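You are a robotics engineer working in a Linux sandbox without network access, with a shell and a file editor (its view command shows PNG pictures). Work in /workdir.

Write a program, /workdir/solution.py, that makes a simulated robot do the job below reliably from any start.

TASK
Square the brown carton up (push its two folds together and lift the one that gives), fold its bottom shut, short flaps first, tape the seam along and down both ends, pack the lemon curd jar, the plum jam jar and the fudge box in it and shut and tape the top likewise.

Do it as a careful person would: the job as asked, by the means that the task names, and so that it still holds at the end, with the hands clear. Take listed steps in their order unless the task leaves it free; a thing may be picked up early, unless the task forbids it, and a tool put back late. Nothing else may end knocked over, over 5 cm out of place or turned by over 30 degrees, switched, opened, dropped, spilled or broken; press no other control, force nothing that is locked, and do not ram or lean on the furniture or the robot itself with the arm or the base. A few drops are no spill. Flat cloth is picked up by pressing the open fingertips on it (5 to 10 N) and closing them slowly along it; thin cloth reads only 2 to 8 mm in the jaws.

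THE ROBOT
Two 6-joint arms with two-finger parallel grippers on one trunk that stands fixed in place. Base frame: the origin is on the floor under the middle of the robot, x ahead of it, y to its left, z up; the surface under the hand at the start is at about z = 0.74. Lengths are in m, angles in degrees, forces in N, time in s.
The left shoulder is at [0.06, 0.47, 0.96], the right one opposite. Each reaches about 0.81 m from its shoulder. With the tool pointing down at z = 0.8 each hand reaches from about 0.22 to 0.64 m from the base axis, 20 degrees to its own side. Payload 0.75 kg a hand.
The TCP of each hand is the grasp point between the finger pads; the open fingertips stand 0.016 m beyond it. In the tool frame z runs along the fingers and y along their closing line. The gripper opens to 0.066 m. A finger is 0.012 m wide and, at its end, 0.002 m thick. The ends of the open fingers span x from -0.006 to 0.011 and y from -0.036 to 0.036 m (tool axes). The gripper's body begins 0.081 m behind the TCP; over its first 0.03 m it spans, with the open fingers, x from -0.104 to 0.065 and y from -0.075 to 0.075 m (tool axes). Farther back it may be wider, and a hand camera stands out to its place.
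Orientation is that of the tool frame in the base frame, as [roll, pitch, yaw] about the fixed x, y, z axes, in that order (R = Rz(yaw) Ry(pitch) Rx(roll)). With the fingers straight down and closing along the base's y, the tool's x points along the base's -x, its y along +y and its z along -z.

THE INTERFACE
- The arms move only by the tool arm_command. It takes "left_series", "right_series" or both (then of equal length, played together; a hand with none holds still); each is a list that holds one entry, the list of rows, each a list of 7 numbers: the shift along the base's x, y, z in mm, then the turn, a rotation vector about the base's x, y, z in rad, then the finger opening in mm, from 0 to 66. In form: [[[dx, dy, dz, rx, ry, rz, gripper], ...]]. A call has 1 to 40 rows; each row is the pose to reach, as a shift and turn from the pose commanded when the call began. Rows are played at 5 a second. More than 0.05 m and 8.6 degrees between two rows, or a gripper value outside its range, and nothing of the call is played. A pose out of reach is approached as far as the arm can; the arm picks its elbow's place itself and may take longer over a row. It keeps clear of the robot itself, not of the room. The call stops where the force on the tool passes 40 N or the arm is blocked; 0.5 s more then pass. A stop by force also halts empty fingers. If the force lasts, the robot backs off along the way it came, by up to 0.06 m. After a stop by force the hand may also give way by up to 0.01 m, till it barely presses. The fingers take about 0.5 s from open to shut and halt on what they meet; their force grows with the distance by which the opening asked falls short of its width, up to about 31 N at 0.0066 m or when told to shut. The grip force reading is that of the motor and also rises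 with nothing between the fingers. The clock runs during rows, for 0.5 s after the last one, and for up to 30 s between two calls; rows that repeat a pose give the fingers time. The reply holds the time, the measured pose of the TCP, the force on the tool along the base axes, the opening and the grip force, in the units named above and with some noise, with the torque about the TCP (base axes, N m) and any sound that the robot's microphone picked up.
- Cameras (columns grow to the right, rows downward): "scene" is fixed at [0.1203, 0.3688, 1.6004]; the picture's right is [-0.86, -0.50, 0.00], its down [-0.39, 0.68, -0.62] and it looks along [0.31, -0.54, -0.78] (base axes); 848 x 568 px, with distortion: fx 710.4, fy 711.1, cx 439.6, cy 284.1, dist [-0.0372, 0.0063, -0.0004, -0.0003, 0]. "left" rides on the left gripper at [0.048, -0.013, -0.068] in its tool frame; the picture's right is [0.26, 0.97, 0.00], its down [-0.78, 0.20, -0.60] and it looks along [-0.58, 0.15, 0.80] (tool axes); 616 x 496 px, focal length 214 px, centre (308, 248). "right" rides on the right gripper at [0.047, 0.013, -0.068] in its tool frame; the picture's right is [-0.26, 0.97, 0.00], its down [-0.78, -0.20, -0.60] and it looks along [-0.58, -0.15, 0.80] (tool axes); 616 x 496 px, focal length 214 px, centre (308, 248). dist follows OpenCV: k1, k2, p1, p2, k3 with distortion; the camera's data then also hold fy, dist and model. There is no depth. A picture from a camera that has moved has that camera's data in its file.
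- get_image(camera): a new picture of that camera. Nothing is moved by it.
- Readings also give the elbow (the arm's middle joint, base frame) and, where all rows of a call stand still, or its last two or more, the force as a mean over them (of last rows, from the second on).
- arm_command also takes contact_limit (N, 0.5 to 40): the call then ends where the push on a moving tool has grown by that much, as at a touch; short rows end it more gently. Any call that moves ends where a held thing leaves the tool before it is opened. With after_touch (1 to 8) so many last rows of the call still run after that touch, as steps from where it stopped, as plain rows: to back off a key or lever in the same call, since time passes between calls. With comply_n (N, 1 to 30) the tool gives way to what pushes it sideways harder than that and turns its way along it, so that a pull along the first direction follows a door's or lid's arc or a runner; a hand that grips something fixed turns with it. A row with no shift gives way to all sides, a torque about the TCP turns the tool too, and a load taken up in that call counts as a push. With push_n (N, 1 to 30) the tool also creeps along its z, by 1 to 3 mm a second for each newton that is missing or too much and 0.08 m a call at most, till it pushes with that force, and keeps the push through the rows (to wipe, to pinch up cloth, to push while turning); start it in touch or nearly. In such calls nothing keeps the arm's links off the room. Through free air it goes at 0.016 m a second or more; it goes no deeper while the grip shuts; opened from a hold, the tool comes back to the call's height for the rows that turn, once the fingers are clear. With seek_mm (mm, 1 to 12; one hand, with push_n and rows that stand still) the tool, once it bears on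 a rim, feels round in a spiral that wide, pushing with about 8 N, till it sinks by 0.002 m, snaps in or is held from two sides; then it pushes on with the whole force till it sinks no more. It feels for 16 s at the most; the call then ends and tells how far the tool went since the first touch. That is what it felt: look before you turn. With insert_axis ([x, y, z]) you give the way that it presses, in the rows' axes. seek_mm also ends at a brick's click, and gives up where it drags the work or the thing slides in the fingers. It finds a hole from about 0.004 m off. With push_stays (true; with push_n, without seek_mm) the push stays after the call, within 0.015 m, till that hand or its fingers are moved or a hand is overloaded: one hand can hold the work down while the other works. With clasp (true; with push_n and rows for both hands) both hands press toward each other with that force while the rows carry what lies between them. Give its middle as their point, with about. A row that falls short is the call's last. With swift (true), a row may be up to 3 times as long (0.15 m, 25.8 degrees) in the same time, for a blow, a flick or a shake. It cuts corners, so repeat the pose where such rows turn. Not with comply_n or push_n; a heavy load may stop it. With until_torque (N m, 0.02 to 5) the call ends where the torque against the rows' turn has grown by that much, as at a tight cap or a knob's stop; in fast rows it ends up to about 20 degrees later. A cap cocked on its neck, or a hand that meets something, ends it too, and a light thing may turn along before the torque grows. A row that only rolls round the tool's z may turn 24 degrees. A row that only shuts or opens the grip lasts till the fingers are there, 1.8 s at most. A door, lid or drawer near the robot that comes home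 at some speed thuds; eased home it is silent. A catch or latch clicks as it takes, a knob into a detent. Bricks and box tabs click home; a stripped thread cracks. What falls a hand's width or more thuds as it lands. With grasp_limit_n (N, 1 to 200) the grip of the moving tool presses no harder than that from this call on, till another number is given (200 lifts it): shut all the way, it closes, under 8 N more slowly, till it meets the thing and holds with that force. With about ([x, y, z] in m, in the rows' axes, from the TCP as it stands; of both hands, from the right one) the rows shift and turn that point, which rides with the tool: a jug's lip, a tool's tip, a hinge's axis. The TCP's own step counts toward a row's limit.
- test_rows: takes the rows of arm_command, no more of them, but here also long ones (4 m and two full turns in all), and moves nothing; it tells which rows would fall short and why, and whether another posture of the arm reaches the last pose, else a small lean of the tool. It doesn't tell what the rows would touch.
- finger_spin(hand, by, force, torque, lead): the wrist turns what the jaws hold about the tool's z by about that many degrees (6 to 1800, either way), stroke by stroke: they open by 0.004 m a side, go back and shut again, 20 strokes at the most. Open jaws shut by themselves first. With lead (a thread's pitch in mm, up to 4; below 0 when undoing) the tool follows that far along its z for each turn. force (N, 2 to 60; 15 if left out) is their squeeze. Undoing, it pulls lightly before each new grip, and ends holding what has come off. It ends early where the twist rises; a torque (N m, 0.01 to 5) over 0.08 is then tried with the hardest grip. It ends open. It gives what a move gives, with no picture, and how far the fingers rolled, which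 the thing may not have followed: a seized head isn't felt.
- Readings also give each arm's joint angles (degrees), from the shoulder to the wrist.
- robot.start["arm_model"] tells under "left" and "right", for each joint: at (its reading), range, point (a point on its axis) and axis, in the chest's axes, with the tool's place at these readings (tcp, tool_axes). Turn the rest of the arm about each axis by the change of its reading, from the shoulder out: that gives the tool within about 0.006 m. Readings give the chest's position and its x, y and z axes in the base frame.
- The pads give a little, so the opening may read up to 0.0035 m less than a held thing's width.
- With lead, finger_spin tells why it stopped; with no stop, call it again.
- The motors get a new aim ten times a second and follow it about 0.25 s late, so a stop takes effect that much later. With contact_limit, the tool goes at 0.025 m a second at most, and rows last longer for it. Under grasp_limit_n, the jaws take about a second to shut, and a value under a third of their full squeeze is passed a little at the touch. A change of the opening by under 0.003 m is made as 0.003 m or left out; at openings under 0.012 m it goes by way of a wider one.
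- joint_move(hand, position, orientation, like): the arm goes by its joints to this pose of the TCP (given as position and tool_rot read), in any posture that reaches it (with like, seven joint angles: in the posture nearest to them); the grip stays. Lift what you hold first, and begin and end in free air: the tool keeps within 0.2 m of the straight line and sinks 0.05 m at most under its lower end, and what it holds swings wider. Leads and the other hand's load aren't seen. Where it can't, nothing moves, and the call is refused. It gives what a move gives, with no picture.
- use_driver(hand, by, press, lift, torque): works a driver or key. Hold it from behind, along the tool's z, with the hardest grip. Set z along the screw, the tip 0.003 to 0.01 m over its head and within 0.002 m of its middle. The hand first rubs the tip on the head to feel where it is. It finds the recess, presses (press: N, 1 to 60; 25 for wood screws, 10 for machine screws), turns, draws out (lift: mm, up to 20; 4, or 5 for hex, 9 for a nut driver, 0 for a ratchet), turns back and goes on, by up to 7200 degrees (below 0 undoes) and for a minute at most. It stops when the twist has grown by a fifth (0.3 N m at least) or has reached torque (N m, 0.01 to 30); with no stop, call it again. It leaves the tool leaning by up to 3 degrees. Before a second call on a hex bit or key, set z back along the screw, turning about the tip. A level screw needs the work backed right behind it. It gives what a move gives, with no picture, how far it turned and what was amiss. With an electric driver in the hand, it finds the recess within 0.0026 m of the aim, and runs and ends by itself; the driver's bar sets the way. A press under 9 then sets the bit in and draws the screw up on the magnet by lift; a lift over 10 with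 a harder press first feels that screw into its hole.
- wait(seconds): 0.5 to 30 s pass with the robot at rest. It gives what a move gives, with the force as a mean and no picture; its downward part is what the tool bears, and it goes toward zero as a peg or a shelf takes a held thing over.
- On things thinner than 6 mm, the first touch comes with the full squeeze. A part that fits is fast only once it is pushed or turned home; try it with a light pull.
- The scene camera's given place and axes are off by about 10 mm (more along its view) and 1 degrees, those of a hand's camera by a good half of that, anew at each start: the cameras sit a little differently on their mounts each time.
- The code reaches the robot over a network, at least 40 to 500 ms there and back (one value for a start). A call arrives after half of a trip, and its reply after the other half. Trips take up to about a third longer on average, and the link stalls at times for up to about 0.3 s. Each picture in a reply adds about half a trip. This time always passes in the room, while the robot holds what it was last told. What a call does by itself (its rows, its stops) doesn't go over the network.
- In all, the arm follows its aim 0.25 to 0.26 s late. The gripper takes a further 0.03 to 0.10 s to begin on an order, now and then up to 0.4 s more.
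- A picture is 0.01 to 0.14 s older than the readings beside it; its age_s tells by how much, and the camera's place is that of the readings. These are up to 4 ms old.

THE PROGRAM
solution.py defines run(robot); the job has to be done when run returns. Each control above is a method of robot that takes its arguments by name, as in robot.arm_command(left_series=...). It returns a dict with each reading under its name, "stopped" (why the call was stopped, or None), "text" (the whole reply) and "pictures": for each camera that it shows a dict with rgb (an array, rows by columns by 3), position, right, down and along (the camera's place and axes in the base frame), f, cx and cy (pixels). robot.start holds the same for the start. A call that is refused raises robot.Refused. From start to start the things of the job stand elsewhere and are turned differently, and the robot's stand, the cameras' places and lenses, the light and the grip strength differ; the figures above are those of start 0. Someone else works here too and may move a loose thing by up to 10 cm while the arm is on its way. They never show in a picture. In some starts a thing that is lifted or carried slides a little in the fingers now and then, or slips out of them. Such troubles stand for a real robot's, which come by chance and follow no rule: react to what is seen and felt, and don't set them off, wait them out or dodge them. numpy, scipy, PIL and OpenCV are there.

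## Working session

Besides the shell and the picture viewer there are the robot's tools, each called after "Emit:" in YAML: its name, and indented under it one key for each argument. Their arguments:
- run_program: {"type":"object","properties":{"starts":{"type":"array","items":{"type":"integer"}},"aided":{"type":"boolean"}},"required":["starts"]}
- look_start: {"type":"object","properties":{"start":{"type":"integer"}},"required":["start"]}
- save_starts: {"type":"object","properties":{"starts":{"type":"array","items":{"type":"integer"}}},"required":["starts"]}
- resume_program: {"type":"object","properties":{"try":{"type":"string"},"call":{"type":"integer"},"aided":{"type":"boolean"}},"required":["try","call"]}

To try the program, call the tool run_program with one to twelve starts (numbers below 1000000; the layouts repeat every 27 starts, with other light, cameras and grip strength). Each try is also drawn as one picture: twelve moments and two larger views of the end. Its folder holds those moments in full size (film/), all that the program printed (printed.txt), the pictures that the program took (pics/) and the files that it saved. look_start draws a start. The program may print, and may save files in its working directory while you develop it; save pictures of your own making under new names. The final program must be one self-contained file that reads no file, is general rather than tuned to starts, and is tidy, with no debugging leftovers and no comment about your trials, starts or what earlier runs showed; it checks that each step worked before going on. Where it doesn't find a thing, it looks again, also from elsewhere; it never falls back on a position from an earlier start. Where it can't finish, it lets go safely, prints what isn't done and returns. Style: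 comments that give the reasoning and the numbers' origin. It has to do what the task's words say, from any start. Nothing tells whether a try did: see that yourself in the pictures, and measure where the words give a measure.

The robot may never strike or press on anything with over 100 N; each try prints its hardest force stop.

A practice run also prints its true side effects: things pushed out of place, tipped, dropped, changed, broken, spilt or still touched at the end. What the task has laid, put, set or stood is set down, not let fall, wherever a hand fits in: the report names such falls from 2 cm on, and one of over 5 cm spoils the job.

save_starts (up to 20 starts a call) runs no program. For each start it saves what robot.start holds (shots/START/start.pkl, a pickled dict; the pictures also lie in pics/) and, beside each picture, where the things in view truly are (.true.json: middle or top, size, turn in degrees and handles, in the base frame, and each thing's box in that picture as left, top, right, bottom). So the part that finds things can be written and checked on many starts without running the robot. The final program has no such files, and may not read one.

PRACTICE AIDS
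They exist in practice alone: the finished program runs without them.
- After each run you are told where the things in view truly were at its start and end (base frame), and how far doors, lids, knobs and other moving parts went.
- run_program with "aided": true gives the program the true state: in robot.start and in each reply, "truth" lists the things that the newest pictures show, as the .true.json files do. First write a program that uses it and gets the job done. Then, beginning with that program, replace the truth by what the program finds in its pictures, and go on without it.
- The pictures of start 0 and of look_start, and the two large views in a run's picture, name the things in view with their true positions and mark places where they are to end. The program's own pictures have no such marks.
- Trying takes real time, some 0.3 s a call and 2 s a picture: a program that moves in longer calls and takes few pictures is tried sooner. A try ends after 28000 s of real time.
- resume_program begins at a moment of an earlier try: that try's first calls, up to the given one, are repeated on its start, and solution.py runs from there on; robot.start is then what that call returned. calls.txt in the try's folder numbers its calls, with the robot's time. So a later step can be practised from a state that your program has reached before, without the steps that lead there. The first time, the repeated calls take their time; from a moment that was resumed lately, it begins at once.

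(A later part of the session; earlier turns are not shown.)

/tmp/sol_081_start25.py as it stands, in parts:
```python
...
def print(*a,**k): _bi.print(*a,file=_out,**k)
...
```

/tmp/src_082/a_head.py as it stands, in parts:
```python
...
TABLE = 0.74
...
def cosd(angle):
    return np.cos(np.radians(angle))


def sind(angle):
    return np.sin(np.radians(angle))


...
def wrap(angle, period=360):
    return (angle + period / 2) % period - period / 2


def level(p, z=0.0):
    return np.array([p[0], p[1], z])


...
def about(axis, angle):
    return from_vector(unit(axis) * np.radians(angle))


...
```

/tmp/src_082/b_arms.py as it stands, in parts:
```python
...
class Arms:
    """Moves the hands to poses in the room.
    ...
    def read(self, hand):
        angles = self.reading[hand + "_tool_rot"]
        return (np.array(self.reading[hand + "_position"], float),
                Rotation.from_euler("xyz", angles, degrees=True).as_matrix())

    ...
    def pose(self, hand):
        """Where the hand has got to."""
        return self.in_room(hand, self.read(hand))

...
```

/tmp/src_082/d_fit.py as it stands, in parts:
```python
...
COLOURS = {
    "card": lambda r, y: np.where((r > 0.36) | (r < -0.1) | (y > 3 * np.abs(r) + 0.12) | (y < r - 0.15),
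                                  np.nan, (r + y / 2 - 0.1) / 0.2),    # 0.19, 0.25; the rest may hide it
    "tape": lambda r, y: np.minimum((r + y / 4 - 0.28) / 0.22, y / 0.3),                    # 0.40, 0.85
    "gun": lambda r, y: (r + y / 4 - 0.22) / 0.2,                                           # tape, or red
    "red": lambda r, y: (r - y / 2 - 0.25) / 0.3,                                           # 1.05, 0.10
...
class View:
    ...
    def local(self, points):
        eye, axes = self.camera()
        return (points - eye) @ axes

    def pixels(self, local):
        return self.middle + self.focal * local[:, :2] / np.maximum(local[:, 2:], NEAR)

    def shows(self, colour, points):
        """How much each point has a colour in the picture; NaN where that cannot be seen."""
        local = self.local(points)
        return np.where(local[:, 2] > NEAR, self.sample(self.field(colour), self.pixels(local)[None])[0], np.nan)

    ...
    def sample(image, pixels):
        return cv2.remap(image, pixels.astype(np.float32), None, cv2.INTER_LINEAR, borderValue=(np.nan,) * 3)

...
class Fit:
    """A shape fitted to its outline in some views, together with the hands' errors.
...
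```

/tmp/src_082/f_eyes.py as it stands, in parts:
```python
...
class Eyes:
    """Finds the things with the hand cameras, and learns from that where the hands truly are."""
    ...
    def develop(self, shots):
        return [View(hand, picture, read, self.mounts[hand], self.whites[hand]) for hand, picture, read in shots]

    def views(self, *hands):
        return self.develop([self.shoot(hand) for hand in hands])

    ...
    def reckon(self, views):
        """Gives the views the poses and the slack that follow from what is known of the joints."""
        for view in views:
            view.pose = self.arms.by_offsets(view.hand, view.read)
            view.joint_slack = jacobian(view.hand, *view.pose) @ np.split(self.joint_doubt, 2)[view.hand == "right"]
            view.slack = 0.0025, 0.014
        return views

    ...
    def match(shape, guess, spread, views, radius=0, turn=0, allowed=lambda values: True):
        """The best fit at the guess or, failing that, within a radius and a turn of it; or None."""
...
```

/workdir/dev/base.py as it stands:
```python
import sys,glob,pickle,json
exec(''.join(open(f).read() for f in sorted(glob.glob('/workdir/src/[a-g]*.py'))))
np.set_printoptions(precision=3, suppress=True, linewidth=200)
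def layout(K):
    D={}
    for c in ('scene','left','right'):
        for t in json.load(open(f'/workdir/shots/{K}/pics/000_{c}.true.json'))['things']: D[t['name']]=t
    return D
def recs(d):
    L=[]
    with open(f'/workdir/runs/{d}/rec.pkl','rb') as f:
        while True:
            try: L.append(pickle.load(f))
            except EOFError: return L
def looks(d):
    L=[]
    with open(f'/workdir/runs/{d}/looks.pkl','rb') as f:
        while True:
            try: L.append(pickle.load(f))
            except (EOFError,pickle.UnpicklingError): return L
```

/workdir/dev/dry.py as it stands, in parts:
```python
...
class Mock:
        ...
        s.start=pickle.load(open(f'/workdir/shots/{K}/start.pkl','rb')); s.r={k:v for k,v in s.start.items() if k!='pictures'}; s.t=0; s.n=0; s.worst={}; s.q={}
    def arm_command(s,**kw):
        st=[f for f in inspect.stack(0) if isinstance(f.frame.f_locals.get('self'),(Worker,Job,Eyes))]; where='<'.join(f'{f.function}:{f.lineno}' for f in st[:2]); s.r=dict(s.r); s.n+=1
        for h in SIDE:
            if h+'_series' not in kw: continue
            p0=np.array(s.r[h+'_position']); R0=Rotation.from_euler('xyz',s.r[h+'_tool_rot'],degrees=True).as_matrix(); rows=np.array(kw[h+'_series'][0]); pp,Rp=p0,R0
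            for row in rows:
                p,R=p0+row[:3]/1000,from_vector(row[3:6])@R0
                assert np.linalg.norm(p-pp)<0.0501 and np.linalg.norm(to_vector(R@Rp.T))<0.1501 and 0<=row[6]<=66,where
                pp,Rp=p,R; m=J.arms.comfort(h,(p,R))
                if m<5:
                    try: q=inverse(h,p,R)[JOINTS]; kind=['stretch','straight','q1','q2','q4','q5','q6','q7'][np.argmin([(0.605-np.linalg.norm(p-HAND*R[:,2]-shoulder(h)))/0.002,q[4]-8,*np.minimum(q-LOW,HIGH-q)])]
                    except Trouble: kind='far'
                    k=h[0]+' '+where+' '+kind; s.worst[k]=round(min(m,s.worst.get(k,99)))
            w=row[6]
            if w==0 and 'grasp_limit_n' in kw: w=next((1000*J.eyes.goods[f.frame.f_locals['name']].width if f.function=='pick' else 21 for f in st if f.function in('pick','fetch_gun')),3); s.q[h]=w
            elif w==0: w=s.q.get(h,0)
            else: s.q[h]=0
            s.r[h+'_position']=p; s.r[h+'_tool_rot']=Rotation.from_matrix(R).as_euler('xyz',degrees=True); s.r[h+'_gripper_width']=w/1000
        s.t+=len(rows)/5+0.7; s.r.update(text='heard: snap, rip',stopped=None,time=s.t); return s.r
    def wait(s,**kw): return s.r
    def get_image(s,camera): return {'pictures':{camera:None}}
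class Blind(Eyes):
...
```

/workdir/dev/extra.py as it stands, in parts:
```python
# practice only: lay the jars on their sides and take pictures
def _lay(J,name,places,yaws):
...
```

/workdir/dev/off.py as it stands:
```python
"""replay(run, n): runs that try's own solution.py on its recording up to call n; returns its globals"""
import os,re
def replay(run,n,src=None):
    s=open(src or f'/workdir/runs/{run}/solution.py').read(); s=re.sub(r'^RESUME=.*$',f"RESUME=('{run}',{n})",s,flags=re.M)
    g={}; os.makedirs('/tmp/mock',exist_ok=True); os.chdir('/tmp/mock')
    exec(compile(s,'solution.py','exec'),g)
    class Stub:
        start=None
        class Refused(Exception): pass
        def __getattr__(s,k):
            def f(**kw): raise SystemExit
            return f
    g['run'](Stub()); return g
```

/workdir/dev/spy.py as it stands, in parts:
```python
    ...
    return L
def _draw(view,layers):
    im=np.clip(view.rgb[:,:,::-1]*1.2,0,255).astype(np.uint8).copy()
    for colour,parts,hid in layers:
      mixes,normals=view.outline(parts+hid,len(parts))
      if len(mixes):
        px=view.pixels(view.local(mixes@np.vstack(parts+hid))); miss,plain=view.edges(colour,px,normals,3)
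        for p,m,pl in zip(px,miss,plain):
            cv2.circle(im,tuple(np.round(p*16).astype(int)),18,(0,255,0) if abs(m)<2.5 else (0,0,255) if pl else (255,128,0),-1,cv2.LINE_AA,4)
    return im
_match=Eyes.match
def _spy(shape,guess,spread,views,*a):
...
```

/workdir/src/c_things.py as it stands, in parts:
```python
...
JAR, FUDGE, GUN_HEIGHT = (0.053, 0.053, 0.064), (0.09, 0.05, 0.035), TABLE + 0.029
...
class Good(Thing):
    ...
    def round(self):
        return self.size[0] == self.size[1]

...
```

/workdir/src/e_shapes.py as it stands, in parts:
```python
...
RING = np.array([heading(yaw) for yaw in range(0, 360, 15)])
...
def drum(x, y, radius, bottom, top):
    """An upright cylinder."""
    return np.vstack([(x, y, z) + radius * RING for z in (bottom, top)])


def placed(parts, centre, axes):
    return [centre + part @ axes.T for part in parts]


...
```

View /workdir/v/m1.png

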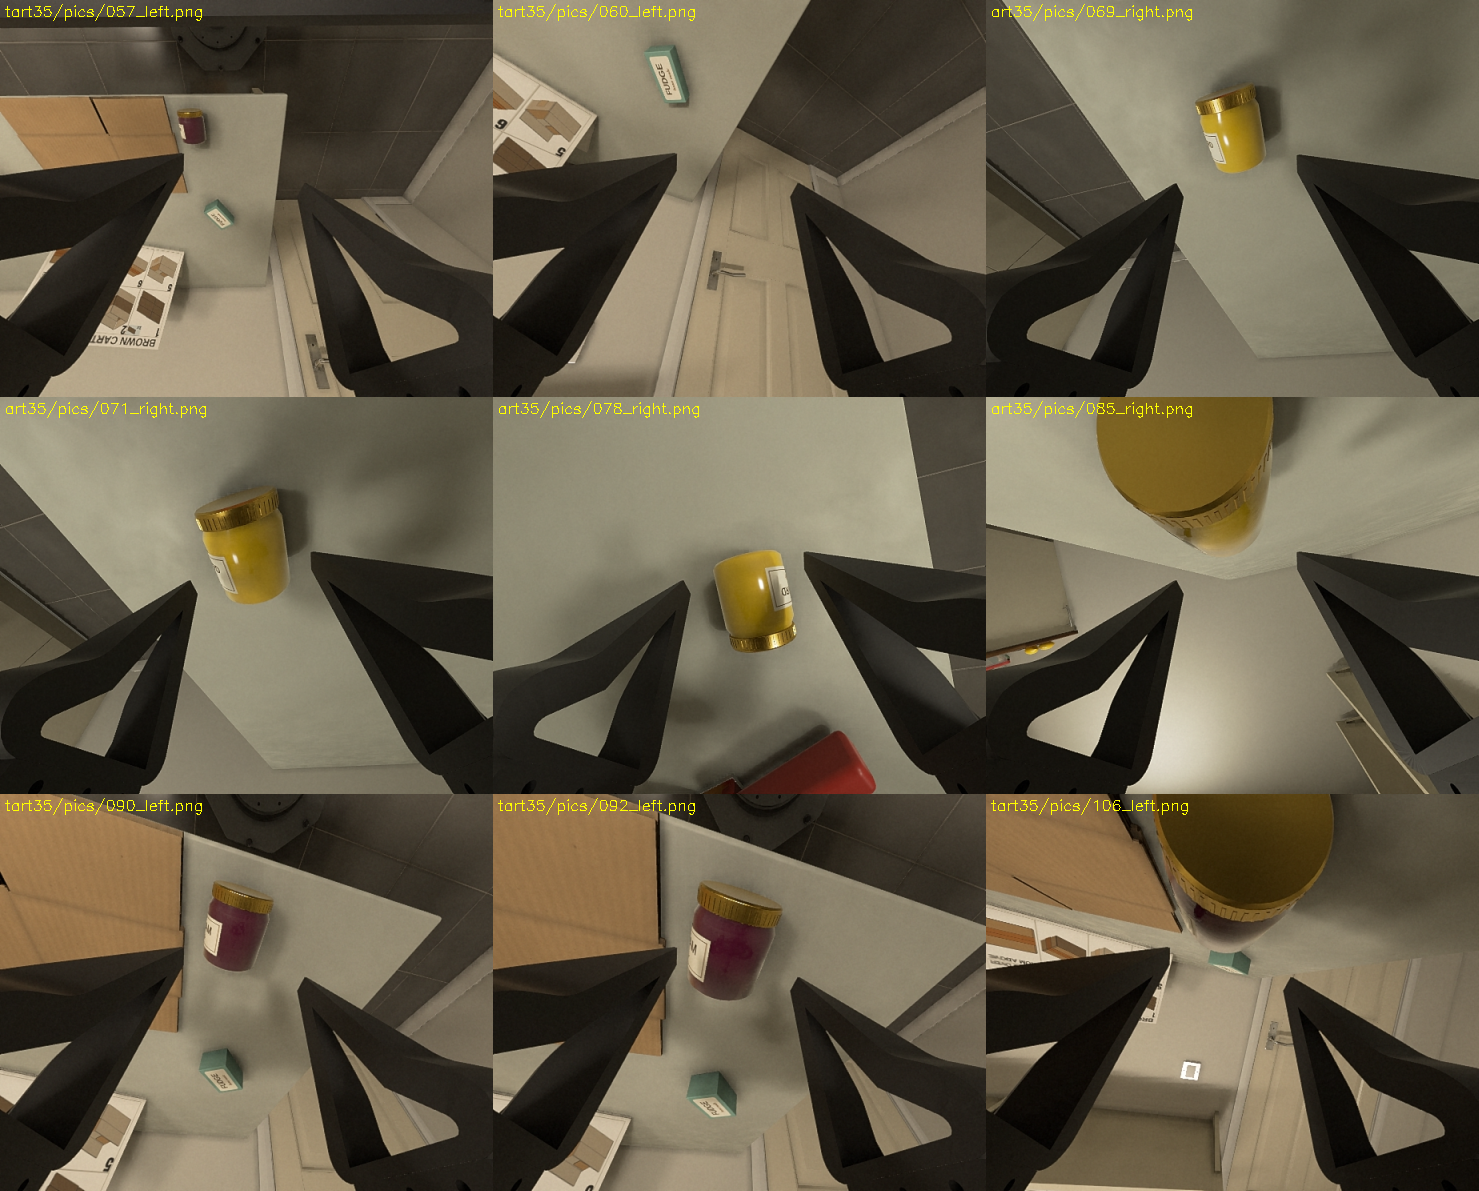

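```bash
cd /workdir; cat > dev/lj1.py <<'E'
exec(open('/workdir/dev/base.py').read())
def col(run,f,pts,wf):
    im=cv2.imread(f'/workdir/runs/{run}/pics/{f}.png')[:,:,::-1].astype(np.float32)
    px=cv2.imread(f'/workdir/runs/{run}/pics/{wf}.png')[:,:,::-1].astype(np.float32).reshape(-1,3)
    white=np.median(px[px[:,1]>=np.percentile(px[:,1],60)],axis=0)
    log=np.log(cv2.GaussianBlur(im,(0,0),0.8)+4)-np.log(white+4)
    for n,(x,y) in pts.items():
        l=log[y,x]; print(f,n,'r %.2f y %.2f light %.2f'%(l[0]-l[1],l[1]-l[2],np.exp(l[0])))
s=lambda x,y,cx,cy:(int((x-cx*493)/0.8),int((y-cy*397)/0.8))
col('083_start35','071_right',dict(body=s(250,565,0,1),edge=s(282,565,0,1),bottom=s(255,598,0,1),lidside=s(225,518,0,1),lidside2=s(260,508,0,1),lidtop=s(235,500,0,1),label=s(225,575,0,1),shadow=s(298,545,0,1)),'006_right')
col('083_start35','092_left',dict(body=s(740,955,1,2),edge=s(772,945,1,2),bottom=s(730,995,1,2),lidside=s(735,905,1,2),lidtop=s(740,890,1,2),label=s(700,960,1,2),card=s(600,880,1,2)),'005_left')
col('083_start35','085_right',dict(lidtop=s(1180,440,2,1),body=s(1230,535,2,1)),'006_right')
E
python3 dev/lj1.py; python3 - <<'E'
import cv2
a=cv2.imread('/workdir/runs/083_start35/pics/071_right.png')[95:275,220:400]
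b=cv2.imread('/workdir/runs/083_start35/pics/092_left.png')[90:270,210:390]
c=cv2.imread('/workdir/runs/083_start35/pics/078_right.png')[170:350,240:420]
import numpy as np
cv2.imwrite('/workdir/v/m1.png',cv2.resize(np.hstack([a,b,c]),None,fx=2.5,fy=2.5,interpolation=cv2.INTER_CUBIC))
E
```

```text
071_right body r 0.17 y 1.62 light 0.88
071_right edge r 0.11 y 0.44 light 0.72
071_right bottom r 0.16 y 0.96 light 1.05
071_right lidside r 0.22 y 1.04 light 0.59
071_right lidside2 r 0.19 y 0.83 light 0.69
071_right lidtop r 0.06 y 0.17 light 0.66
071_right label r 0.02 y 0.03 light 1.08
071_right shadow r 0.03 y 0.13 light 0.41
092_left body r 1.07 y -0.67 light 0.41
092_left edge r 0.01 y -0.02 light 0.64
092_left bottom r 0.15 y -0.05 light 0.49
092_left lidside r 0.20 y 0.81 light 0.62
092_left lidtop r 0.08 y 0.20 light 0.78
092_left label r 0.00 y 0.02 light 1.26
092_left card r 0.17 y 0.22 light 0.99
085_right lidtop r 0.18 y 0.84 light 0.78
085_right body r 0.15 y 0.77 light 0.91
```

View /workdir/v/m1.png

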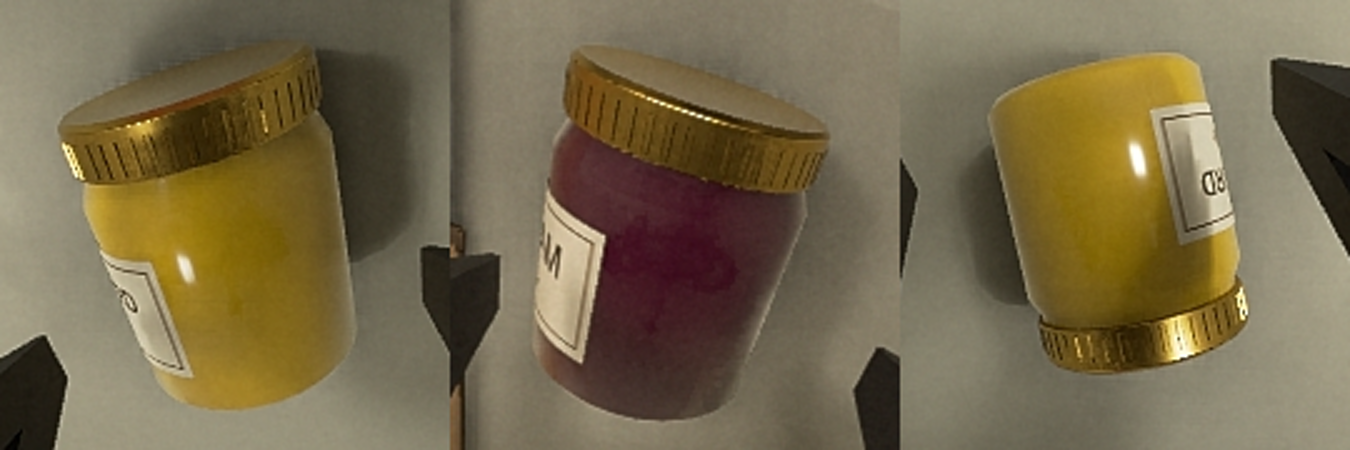

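```bash
cd /workdir; cat > dev/lj2.py <<'E'
# caches sets of views with the jars' truth
import sys,pickle,os
exec(open('/workdir/dev/off.py').read())
import numpy as np
out=[]
for run in sys.argv[1:]:
    g=replay(run,6); J=g['JOB']; E=J.eyes
    R=g['_load'](f'/workdir/runs/{run}'); last=R[0][2]; shots=[]
    for i,(nm,kw,r) in enumerate(R):
        if nm=='arm_command': last=r
        if nm=='get_image':
            h=kw['camera']; J.arms.reading=last
            shots.append((i,h,r['pictures'][h],J.arms.read(h),[t for t in r.get('truth',[]) if 'jar' in t['name']]))
    pickle.dump(dict(mounts=E.mounts,whites=E.whites,offsets=J.arms.offsets,doubt=E.joint_doubt,shots=shots),open(f'/tmp/lj_{run}.pkl','wb'))
    print(run,len(shots),[(s[0],s[1][0]) for s in shots if s[3][0][2]>1.07],flush=True)
E
python3 dev/lj2.py 083_start35 083_start29 083_start30 083_start36 082_start36 082_start33 082_start28 082_start29 082_start30 082_start32 082_start35 082_start37 2>&1 | cut -c1-420
```

```text
083_start35 34 [(2, 'l'), (3, 'r'), (5, 'l'), (6, 'r'), (47, 'l'), (48, 'r'), (50, 'l'), (51, 'r'), (53, 'l'), (54, 'r')]
083_start29 8 [(2, 'l'), (3, 'r'), (5, 'l'), (6, 'r')]
083_start30 6 [(2, 'l'), (3, 'r'), (5, 'l'), (6, 'r')]
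083_start36 8 [(2, 'l'), (3, 'r'), (5, 'l'), (6, 'r')]
082_start36 72 [(2, 'l'), (3, 'r'), (5, 'l'), (6, 'r'), (15, 'l'), (16, 'r'), (18, 'l'), (19, 'r'), (21, 'l'), (22, 'r'), (56, 'l'), (57, 'r'), (59, 'l'), (60, 'r'), (62, 'l'), (63, 'r'), (70, 'l'), (71, 'r'), (73, 'l'), (74, 'r'), (76, 'l'), (77, 'r'), (84, 'l'), (85, 'r'), (87, 'l'), (88, 'r'), (90, 'l'), (91, 'r'), (98, 'l'), (99, 'r'), (101, 'l'), (102, 'r'), (104, 'l'), (105, 'r'), (112, 'l'), (113, 'r'), (115, 
082_start33 94 [(2, 'l'), (3, 'r'), (5, 'l'), (6, 'r'), (60, 'l'), (61, 'r'), (63, 'l'), (64, 'r'), (66, 'l'), (67, 'r'), (107, 'r'), (109, 'r'), (201, 'r'), (407, 'r')]
082_start28 85 [(2, 'l'), (3, 'r'), (5, 'l'), (6, 'r'), (107, 'r'), (109, 'r'), (192, 'r'), (400, 'r')]
082_start29 91 [(2, 'l'), (3, 'r'), (5, 'l'), (6, 'r'), (89, 'r'), (91, 'r'), (174, 'r'), (325, 'l'), (326, 'r'), (328, 'l'), (329, 'r'), (331, 'l'), (332, 'r'), (401, 'r')]
082_start30 86 [(2, 'l'), (3, 'r'), (5, 'l'), (6, 'r'), (64, 'r'), (66, 'r'), (149, 'r'), (295, 'l'), (296, 'r'), (298, 'l'), (299, 'r'), (301, 'l'), (302, 'r'), (371, 'r')]
082_start32 82 [(2, 'l'), (3, 'r'), (5, 'l'), (6, 'r'), (85, 'r'), (87, 'r'), (169, 'r'), (364, 'r')]
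082_start35 77 [(2, 'l'), (3, 'r'), (5, 'l'), (6, 'r'), (64, 'r'), (66, 'r'), (149, 'r'), (350, 'r')]
082_start37 86 [(2, 'l'), (3, 'r'), (5, 'l'), (6, 'r'), (108, 'r'), (110, 'r'), (195, 'r'), (396, 'r')]
```

```bash
cd /workdir; cat > dev/lj3.py <<'E'
exec(open('/workdir/dev/base.py').read())
import time
plum=lambda r,y: np.minimum(r/0.5,-y/0.3)
COLOURS['jar']=lambda r,y: np.maximum(COLOURS['gold'](r,y),plum(r,y))
COLOURS['jam']=lambda r,y: np.maximum((y-1.05)/0.3,plum(r,y))
def lying_shape(values):
    x,y,yaw=values
    return [('jar',placed([drum(0,0,0.0255,-0.031,0.031)],np.array([x,y,TABLE+JAR[0]/2]),about(Z,yaw)@about(Y,90)),[])]
class A: pass
def setup(run,ids):
    D=pickle.load(open(f'/tmp/lj_{run}.pkl','rb'))
    arms=Arms.__new__(Arms); arms.offsets=D['offsets']
    E=Eyes.__new__(Eyes); E.arms=arms; E.mounts,E.whites,E.joint_doubt=D['mounts'],D['whites'],D['doubt']
    S=[s for s in D['shots'] if s[0] in ids]
    V=E.reckon(E.develop([(h,dict(p,rgb=cv2.imdecode(p['rgb'],1)),rd) for _,h,p,rd,_ in S]))
    T={t['name']:t for s in S for t in s[4]}
    return E,V,T
def shown(views,colour,pts):
    a=np.array([v.shows(colour,pts) for v in views]); return np.nanmean(a) if np.isfinite(a).any() else np.nan
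def ymean(views,pts):
    a=np.array([np.where(np.isfinite(v.shows('gold',pts)),v.sample(v.y,v.pixels(v.local(pts))[None])[0],np.nan) for v in views]); return np.nanmean(a) if np.isfinite(a).any() else np.nan
CASES=[('083_start35',range(47,55)),('082_start36',range(15,23)),('082_start36',range(56,64)),('082_start36',range(70,78)),('082_start36',range(84,92)),('082_start33',range(60,68)),
 ('083_start35',[27]),('083_start35',[44]),('083_start29',range(7,40)[::1]),]
CASES=CASES[:6]+[(r,range(2,7)) for r in ('082_start28','082_start29','082_start30','082_start32','082_start35','082_start37')]
if __name__=='__main__':
  for run,ids in CASES:
    E,V,T=setup(run,ids)
    for n,t in T.items():
        c=np.array(t['centre']); g=[c[0]+0.02,c[1]-0.02,0]; o=f"{run} {ids[0]} {n[:5]} tilt {t['tilt']} yaw {t['yaw']:.0f} | "; t0=time.time()
        ok=lambda v: np.linalg.norm(v[:2]-c[:2])<0.06
        f=E.match(jar_shape,g,[0.03,0.03,20],V,0.13,0,ok)
        if f:
            pts=level(f.values,TABLE+JAR[2])+0.012*RING
            o+=f"UP s{f.score:.2f} d{np.round(1000*(f.values[:2]-c[:2]))} gold {shown(f.views,'gold',pts):.2f} jam {shown(f.views,'jam',pts):.2f} y {ymean(f.views,pts):.2f} | "
        f=E.match(lying_shape,g,[0.03,0.03,30],V,0.13,90,ok)
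        if f:
            o+=f"LY s{f.score:.2f} d{np.round(1000*(f.values[:2]-c[:2]))} yaw {f.values[2]:.0f} "
            for a in (-0.024,0,0.024):
                pts=level(f.values,TABLE+JAR[0]/2)+np.array([(a,0.0265*sind(k),0.0265*cosd(k)) for k in range(-30,31,10)])@about(Z,f.values[2]).T
                o+=f"[g {shown(f.views,'gold',pts):.2f} j {shown(f.views,'jam',pts):.2f} y {ymean(f.views,pts):.2f}] "
        print(o,f'{time.time()-t0:.0f}s',flush=True)
E
python3 dev/lj3.py
```

```text
083_start35 47 lemon tilt 90 yaw -179 | UP s0.71 d[-16.   3.] gold 0.64 jam 0.26 y 0.71 | LY s0.85 d[ 1. -4.] yaw 90 [g 0.96 j 0.08 y 0.82] [g 0.85 j 0.28 y 0.93] [g 0.92 j 0.24 y 0.92]  1s
083_start35 47 plum  tilt 90 yaw -91 | LY s0.63 d[-1.  5.] yaw -2 [g 0.04 j 0.08 y 0.24] [g 0.00 j 0.68 y -0.21] [g 0.00 j 0.54 y -0.16]  2s
082_start36 15 lemon tilt 0 yaw -19 | UP s0.90 d[ 8. -3.] gold 1.00 jam 0.00 y 0.93 |  2s
082_start36 15 plum  tilt 0 yaw -75 | UP s0.92 d[13. -8.] gold 1.00 jam 0.00 y 0.97 |  2s
082_start36 56 lemon tilt 90 yaw -102 | UP s0.77 d[11. -9.] gold 0.51 jam 0.09 y 0.52 | LY s0.87 d[12. -6.] yaw -12 [g 0.76 j 0.02 y 0.57] [g 0.28 j 0.01 y 0.25] [g 1.00 j 0.02 y 0.91]  0s
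082_start36 56 plum  tilt 0 yaw 149 | UP s0.90 d[-3. -8.] gold 1.00 jam 0.00 y 0.85 |  2s
082_start36 70 lemon tilt 90 yaw -102 | UP s0.83 d[10. -9.] gold 0.50 jam 0.11 y 0.51 | LY s0.89 d[11. -5.] yaw -13 [g 0.84 j 0.02 y 0.68] [g 0.21 j 0.01 y 0.18] [g 1.00 j 0.03 y 0.94]  0s
082_start36 70 plum  tilt 0 yaw 149 | UP s0.90 d[-3. -7.] gold 1.00 jam 0.00 y 0.83 |  2s
082_start36 84 lemon tilt 90 yaw -102 | UP s0.76 d[ 13. -13.] gold 0.54 jam 0.15 y 0.57 | LY s0.87 d[12. -3.] yaw -13 [g 0.79 j 0.02 y 0.68] [g 0.16 j 0.01 y 0.15] [g 0.90 j 0.09 y 0.88]  0s
082_start36 84 plum  tilt 0 yaw 149 | UP s0.90 d[-3. -9.] gold 1.00 jam 0.00 y 0.84 |  2s
082_start33 60 lemon tilt 0 yaw 60 | UP s0.94 d[14. -6.] gold 1.00 jam 0.00 y 0.91 | LY s0.79 d[27. -8.] yaw -5 [g 0.86 j 0.00 y 0.73] [g 1.00 j 0.00 y 0.91] [g 0.48 j 0.00 y 0.40]  1s
082_start33 60 plum  tilt 0 yaw 135 | UP s0.90 d[ 5. -4.] gold 1.00 jam 0.00 y 0.97 |  2s
082_start28 2 lemon tilt 0 yaw 56 | UP s0.85 d[ 5. -8.] gold 1.00 jam 0.00 y 0.85 |  1s
082_start28 2 plum  tilt 0 yaw -2 | UP s0.89 d[ 15. -15.] gold 1.00 jam 0.00 y 0.87 |  2s
082_start29 2 lemon tilt 0 yaw -86 | UP s0.91 d[ 5. 10.] gold 1.00 jam 0.00 y 0.89 | LY s0.62 d[10. 17.] yaw 74 [g 1.00 j 0.06 y 0.95] [g 1.00 j 0.00 y 0.88] [g 0.50 j 0.00 y 0.47]  1s
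082_start29 2 plum  tilt 0 yaw -6 | UP s0.84 d[13.  1.] gold 1.00 jam 0.00 y 0.94 |  2s
082_start30 2 lemon tilt 0 yaw -82 | UP s0.85 d[13. 12.] gold 0.94 jam 0.00 y 0.87 | LY s0.74 d[31. 12.] yaw -12 [g 0.97 j 0.00 y 0.89] [g 0.66 j 0.00 y 0.60] [g nan j nan y nan]  0s
082_start30 2 plum  tilt 0 yaw -117 | UP s0.90 d[15. 13.] gold 1.00 jam 0.00 y 0.91 |  1s
082_start32 2 lemon tilt 0 yaw 63 | UP s0.92 d[ 7. 15.] gold 1.00 jam 0.00 y 0.87 | LY s0.62 d[ 7. 12.] yaw -103 [g 0.47 j 0.00 y 0.39] [g 1.00 j 0.00 y 0.88] [g 0.98 j 0.01 y 0.91]  1s
082_start32 2 plum  tilt 0 yaw 133 | UP s0.91 d[17.  8.] gold 1.00 jam 0.00 y 0.85 | LY s0.66 d[38.  9.] yaw 1 [g 0.84 j 0.00 y 0.69] [g 0.50 j 0.00 y 0.39] [g 0.27 j 0.00 y 0.23]  0s
082_start35 2 lemon tilt 0 yaw -168 | UP s0.88 d[-0. -1.] gold 1.00 jam 0.00 y 0.97 | LY s0.67 d[  3. -10.] yaw -9 [g 0.89 j 0.02 y 0.80] [g 1.00 j 0.00 y 0.97] [g 0.96 j 0.00 y 0.85]  0s
082_start35 2 plum  tilt 0 yaw 180 | UP s0.90 d[2. 1.] gold 1.00 jam 0.00 y 0.92 |  2s
082_start37 2 lemon tilt 0 yaw -110 | UP s0.93 d[15.  7.] gold 1.00 jam 0.00 y 0.88 |  2s
082_start37 2 plum  tilt 0 yaw 36 | UP s0.87 d[12.  3.] gold 1.00 jam 0.00 y 0.90 |  2s
```

```bash
cd /workdir; cat > dev/lj4.py <<'E'
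__name__='x'
exec(open('/workdir/dev/lj3.py').read())
def prof(views,f,what):
    out=[]
    for a in np.arange(-0.03,0.031,0.004):
        pts=level(f.values,TABLE+JAR[0]/2)+np.array([(a,0.0265*sind(k),0.0265*cosd(k)) for k in range(-40,41,2)])@about(Z,f.values[2]).T
        L=[]
        for v in views:
            px=v.pixels(v.local(pts))[None]; ok=np.isfinite(v.shows('gold',pts))&(v.shows('jar',pts)>0.5)
            val=v.sample(getattr(v,what) if what!='rib' else np.log(v.rgb[...,0]+4),px)[0]
            if what=='rib': val=np.r_[0,np.abs(np.diff(val,2)),0]
            L+=list(val[ok])
        out.append(np.median(L) if L else np.nan)
    return ' '.join('%3.0f'%(100*x) for x in out)
ims=[]
for run in ('083_start35','083_start29','083_start36','082_start36'):
  D=pickle.load(open(f'/tmp/lj_{run}.pkl','rb'))
  sets=[[s[0]] for s in D['shots'] if s[3][0][2]<1.0][:22]+{'083_start35':[range(47,55)],'082_start36':[range(56,64),range(70,78)]}.get(run,[])
  for ids in sets:
    E,V,T=setup(run,ids)
    for n,t in T.items():
        c=np.array(t['centre'])
        if t['tilt']<60 or len(ids)==1 and np.linalg.norm(c-V[0].pose[0])>0.16: continue
        f=E.match(lying_shape,[c[0]+0.005,c[1]-0.005,t['yaw']+90+8],[0.03,0.03,30],V)
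        g=f or max((Fit(lying_shape,[c[0],c[1],t['yaw']+90],[0.03,0.03,30],V,r) for r in (14,30)),key=lambda f:f.score)
        print(run,ids[0],len(ids),n[:5],'h %.3f'%(V[0].pose[0][2]-c[2]),'ok' if f else 'NO',f"s{g.score:.2f} d{np.round(1000*(g.values[:2]-c[:2]))} {wrap(g.values[2]-t['yaw']-90):.0f}")
        if f and n[0]=='l':
            for w in ('y','light','rib'): print('    ',w.ljust(5),prof(f.views,f,w))
E
python3 dev/lj4.py
```

```text
083_start35 26 1 lemon h 0.091 NO s0.40 d[-7.  4.] 1
083_start35 44 1 plum  h 0.100 NO s0.24 d[-1. -3.] 8
083_start35 57 1 lemon h 0.102 ok s0.81 d[-4. -2.] -1
     y      88  92 115 119 118 120 131 131 129 122 114 112 106 108 110  48
     light  73  69  98 108 111 112 107 106 108 111 112 112 110 115 115 107
     rib    18  11   1   1   1   0   1   1   1   1   1   1   1   1   1   1
083_start35 59 1 lemon h 0.053 ok s0.67 d[-4. -4.] -1
     y      92  95 108 110 124 141 177 124 110 100  93  89  90  91  85 nan
     light  63  59  86  94  93  94  86  87  84  85  86  90  92 103 105 nan
     rib    19  20   2   1   1   2   2   1   2   1   2   1   1   1   1 nan
083_start35 63 1 lemon h 0.090 ok s0.80 d[-5.  1.] -1
     y      64  80 111 142 129 119 119 107 114 108 115 112 109 112 109  84
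     light  70  82  75 107 108 101  93 102 106 109 105 105 108 116 118 114
     rib     6  19   5   1   1   1   1   1   1   1   0   1   1   1   1   1
083_start35 65 1 lemon h 0.051 ok s0.79 d[-6.  1.] -0
     y      65  84  89 130 115 112 142 146 136 119 118 111 109  94  94  75
     light  66  71  63  66  70  74  80  84  87  91  92  95  96 100 105 107
     rib     7  16   9   2   2   2   2   1   2   1   1   1   1   1   1   1
083_start35 69 1 lemon h 0.100 NO s0.37 d[-8. -3.] 10
083_start35 71 1 lemon h 0.051 NO s0.45 d[-12.  -9.] 1
083_start35 75 1 plum  h 0.107 NO s0.50 d[-1. -1.] 3
083_start35 77 1 plum  h 0.062 NO s0.35 d[3. 4.] 10
083_start35 81 1 plum  h 0.095 NO s0.39 d[-6. -4.] 8
083_start35 83 1 plum  h 0.062 NO s0.42 d[-10.  -8.] 1
083_start35 87 1 plum  h 0.113 NO s0.12 d[7. 1.] 1
083_start35 89 1 plum  h 0.064 NO s0.38 d[-24.   1.] -11
083_start35 93 1 plum  h 0.094 NO s0.37 d[6. 6.] 14
083_start35 95 1 plum  h 0.050 NO s0.31 d[8. 2.] 6
083_start35 99 1 plum  h 0.084 NO s0.46 d[-6. -4.] -0
083_start35 101 1 plum  h 0.050 NO s0.49 d[-6. -4.] 0
083_start35 47 8 lemon h 0.342 ok s0.85 d[ 1. -4.] -1
     y      74  93  93 103 107 106 112 111 109 106 104 100  95  82  71  62
     light  73  79 104 119 120 122 120 119 120 120 120 121 120 123 121 116
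     rib     2   2   2   0   0   0   0   0   0   0   0   0   0   0   0   1
083_start35 47 8 plum  h 0.342 NO s0.62 d[-1.  5.] -1
083_start29 26 1 plum  h 0.083 NO s0.16 d[7. 3.] 2
083_start36 26 1 plum  h 0.088 NO s0.09 d[ 8. -0.] -5
082_start36 66 1 lemon h 0.126 ok s0.79 d[11. -7.] -7
     y     nan  52  82  81  75  74  72  66  61  56  89  89  89  90  98  50
     light nan  82  82  81  78  78  77  75  73  70  77  75  67  59  57  47
     rib   nan nan nan   3   1   1   2   2   1   2   2   3   3   9   8   5
082_start36 80 1 lemon h 0.121 ok s0.81 d[14. -7.] -4
     y     nan  75  76  75  77  69  64  55  53  50  93  87  92  92  94  48
     light nan  89  89  87  84  82  81  77  75  75  79  78  68  61  60  46
     rib   nan nan   2   1   1   2   1   1   2   1   2   2   2  11   9  14
082_start36 94 1 lemon h 0.120 ok s0.82 d[12. -6.] -5
     y      79  97  69  69  66  65  57  57  48  46  89  88  86  92  96  61
     light  79  79  75  75  73  71  68  66  65  65  64  63  57  50  51  45
     rib   nan nan   2   1   3   2   0   2   1   2   2   2   3   5   6   5
082_start36 108 1 lemon h 0.123 ok s0.78 d[10. -8.] -6
     y     nan nan nan  70  80  71  70  62  60  56  96  92  89  89  93  57
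     light nan nan nan  86  84  81  81  81  79  76  83  81  74  61  60  49
     rib   nan nan nan nan   2   3   2   1   1   2 nan   2   2   9   6   3
082_start36 122 1 lemon h 0.121 ok s0.79 d[13. -7.] -4
     y     nan  80  72  78  71  67  66  58  55  50  95  89  84  91  98  45
     light nan  88  88  86  83  83  81  78  76  74  79  76  65  60  59  49
     rib   nan nan   2   3   2   1   1   1   2   2   2   2   3  10   7   7
082_start36 136 1 lemon h 0.121 ok s0.81 d[ 8. -9.] -4
     y      80  98 106  69  64  65  62  59  55  51 103 108 100  96  96  77
     light  94  94  94  88  86  85  83  83  80  80  82  79  75  58  55  51
     rib   nan nan nan   2   2   2   2   2   1   1   2   2   1   7  10   5
082_start36 150 1 lemon h 0.121 ok s0.81 d[13. -5.] -4
     y     nan  83  72  76  69  69  65  57  55  52  95  90  95  93  96  51
     light nan  89  89  87  86  85  83  79  78  75  78  76  63  59  59  42
     rib   nan nan   2   1   2   2   1   1   1   1   2   2   4   8   6   7
082_start36 164 1 lemon h 0.122 ok s0.80 d[12. -6.] -5
     y     nan  66  76  77  74  70  65  57  57  48  96  93  93  91  97  50
     light nan  77  78  77  75  76  73  72  70  68  73  70  62  56  53  43
     rib   nan nan   3   1   1   1   1   1   2   1   2   1   3   6   7   8
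082_start36 56 8 lemon h 0.361 ok s0.87 d[11. -5.] 0
     y      91  79  95 101  99  95  93  92  90  85  95 101  98 103  77  50
     light 120 118 105 104 104 102 103 101 100 101 115 115 109  77  71  69
     rib     0   0   0   0   0   1 nan   1   0   1 nan nan nan   3   1   3
082_start36 70 8 lemon h 0.346 ok s0.89 d[11. -4.] -1
     y      99  97  88  97  95  90  89  84  82  77  99 107 101 104  80  50
     light 114 113 103 103 101 100 101  98  97  96 112 110 103  73  68  59
     rib   nan nan   0   0   1   1   1   1   1   0   0   0   1   3   1   4
```

```bash
cd /workdir; sed -i 's/^plum=.*/plum=lambda r,y: (r-y-0.04)\/0.15/' dev/lj3.py; cat > dev/lj5.py <<'E'
__name__='x'
exec(open('/workdir/dev/lj3.py').read())
src=open('/workdir/dev/spy.py').read(); exec(src[src.index('def _draw'):src.index('_match=Eyes')])
ims=[]
for run in ('083_start35','083_start29','083_start36'):
  D=pickle.load(open(f'/tmp/lj_{run}.pkl','rb'))
  sets=[[s[0]] for s in D['shots'] if s[3][0][2]<1.0][:22]+{'083_start35':[range(47,55)]}.get(run,[])
  for ids in sets:
    E,V,T=setup(run,ids)
    for n,t in T.items():
        c=np.array(t['centre'])
        if t['tilt']<60 or len(ids)==1 and np.linalg.norm(c-V[0].pose[0])>0.16: continue
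        g=max((Fit(lying_shape,[c[0]+0.005,c[1]-0.005,t['yaw']+98],[0.03,0.03,30],V,r) for r in (14,30)),key=lambda f:f.score)
        print(run,ids[0],len(ids),n[:5],'h %.3f'%(V[0].pose[0][2]-c[2]),f"s{g.score:.2f} d{np.round(1000*(g.values[:2]-c[:2]))} {wrap(g.values[2]-t['yaw']-90):.0f}")
        if len(ids)==1:
            v=g.views[0]; px=v.pixels(v.local(level(g.values,0.766)[None]))[0].astype(int); im=cv2.copyMakeBorder(_draw(v,lying_shape(g.values)),200,200,200,200,0)
            im=im[px[1]+80:px[1]+320,px[0]+80:px[0]+320].copy(); cv2.putText(im,f'{ids[0]} {g.score:.2f}',(3,15),0,0.5,(0,255,255)); ims.append(im)
ims+=[0*ims[0]]*(-len(ims)%6)
cv2.imwrite('/workdir/v/m1.png',np.vstack([np.hstack(ims[i:i+6]) for i in range(0,len(ims),6)]))
E
python3 dev/lj5.py
```

```text
083_start35 26 1 lemon h 0.091 s0.40 d[-6.  5.] 1
083_start35 44 1 plum  h 0.100 s0.38 d[ 5. -4.] -8
083_start35 57 1 lemon h 0.102 s0.81 d[-4. -2.] -1
083_start35 59 1 lemon h 0.053 s0.67 d[-4. -4.] -1
083_start35 63 1 lemon h 0.090 s0.79 d[-5.  1.] -0
083_start35 65 1 lemon h 0.051 s0.78 d[-6.  1.] -0
083_start35 69 1 lemon h 0.100 s0.36 d[-7. -2.] 10
083_start35 71 1 lemon h 0.051 s0.44 d[-8. 16.] -2
083_start35 75 1 plum  h 0.107 s0.77 d[-2. -2.] -1
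083_start35 77 1 plum  h 0.062 s0.75 d[ 1. -4.] -0
083_start35 81 1 plum  h 0.095 s0.76 d[-6. -7.] 0
083_start35 83 1 plum  h 0.062 s0.75 d[-0. -9.] -1
083_start35 87 1 plum  h 0.113 s0.41 d[31. -1.] 2
083_start35 89 1 plum  h 0.064 s0.49 d[ 3. -6.] -10
083_start35 93 1 plum  h 0.094 s0.69 d[ 2. -3.] -2
083_start35 95 1 plum  h 0.050 s0.65 d[11. -2.] 1
083_start35 99 1 plum  h 0.084 s0.72 d[-5. -4.] -1
083_start35 101 1 plum  h 0.050 s0.68 d[-4. -4.] -1
083_start35 47 8 lemon h 0.342 s0.85 d[-2. -5.] 0
083_start35 47 8 plum  h 0.342 s0.84 d[-2.  4.] -0
083_start29 26 1 plum  h 0.083 s0.38 d[4. 4.] -2
083_start36 26 1 plum  h 0.088 s0.18 d[ 5. -8.] 34
```

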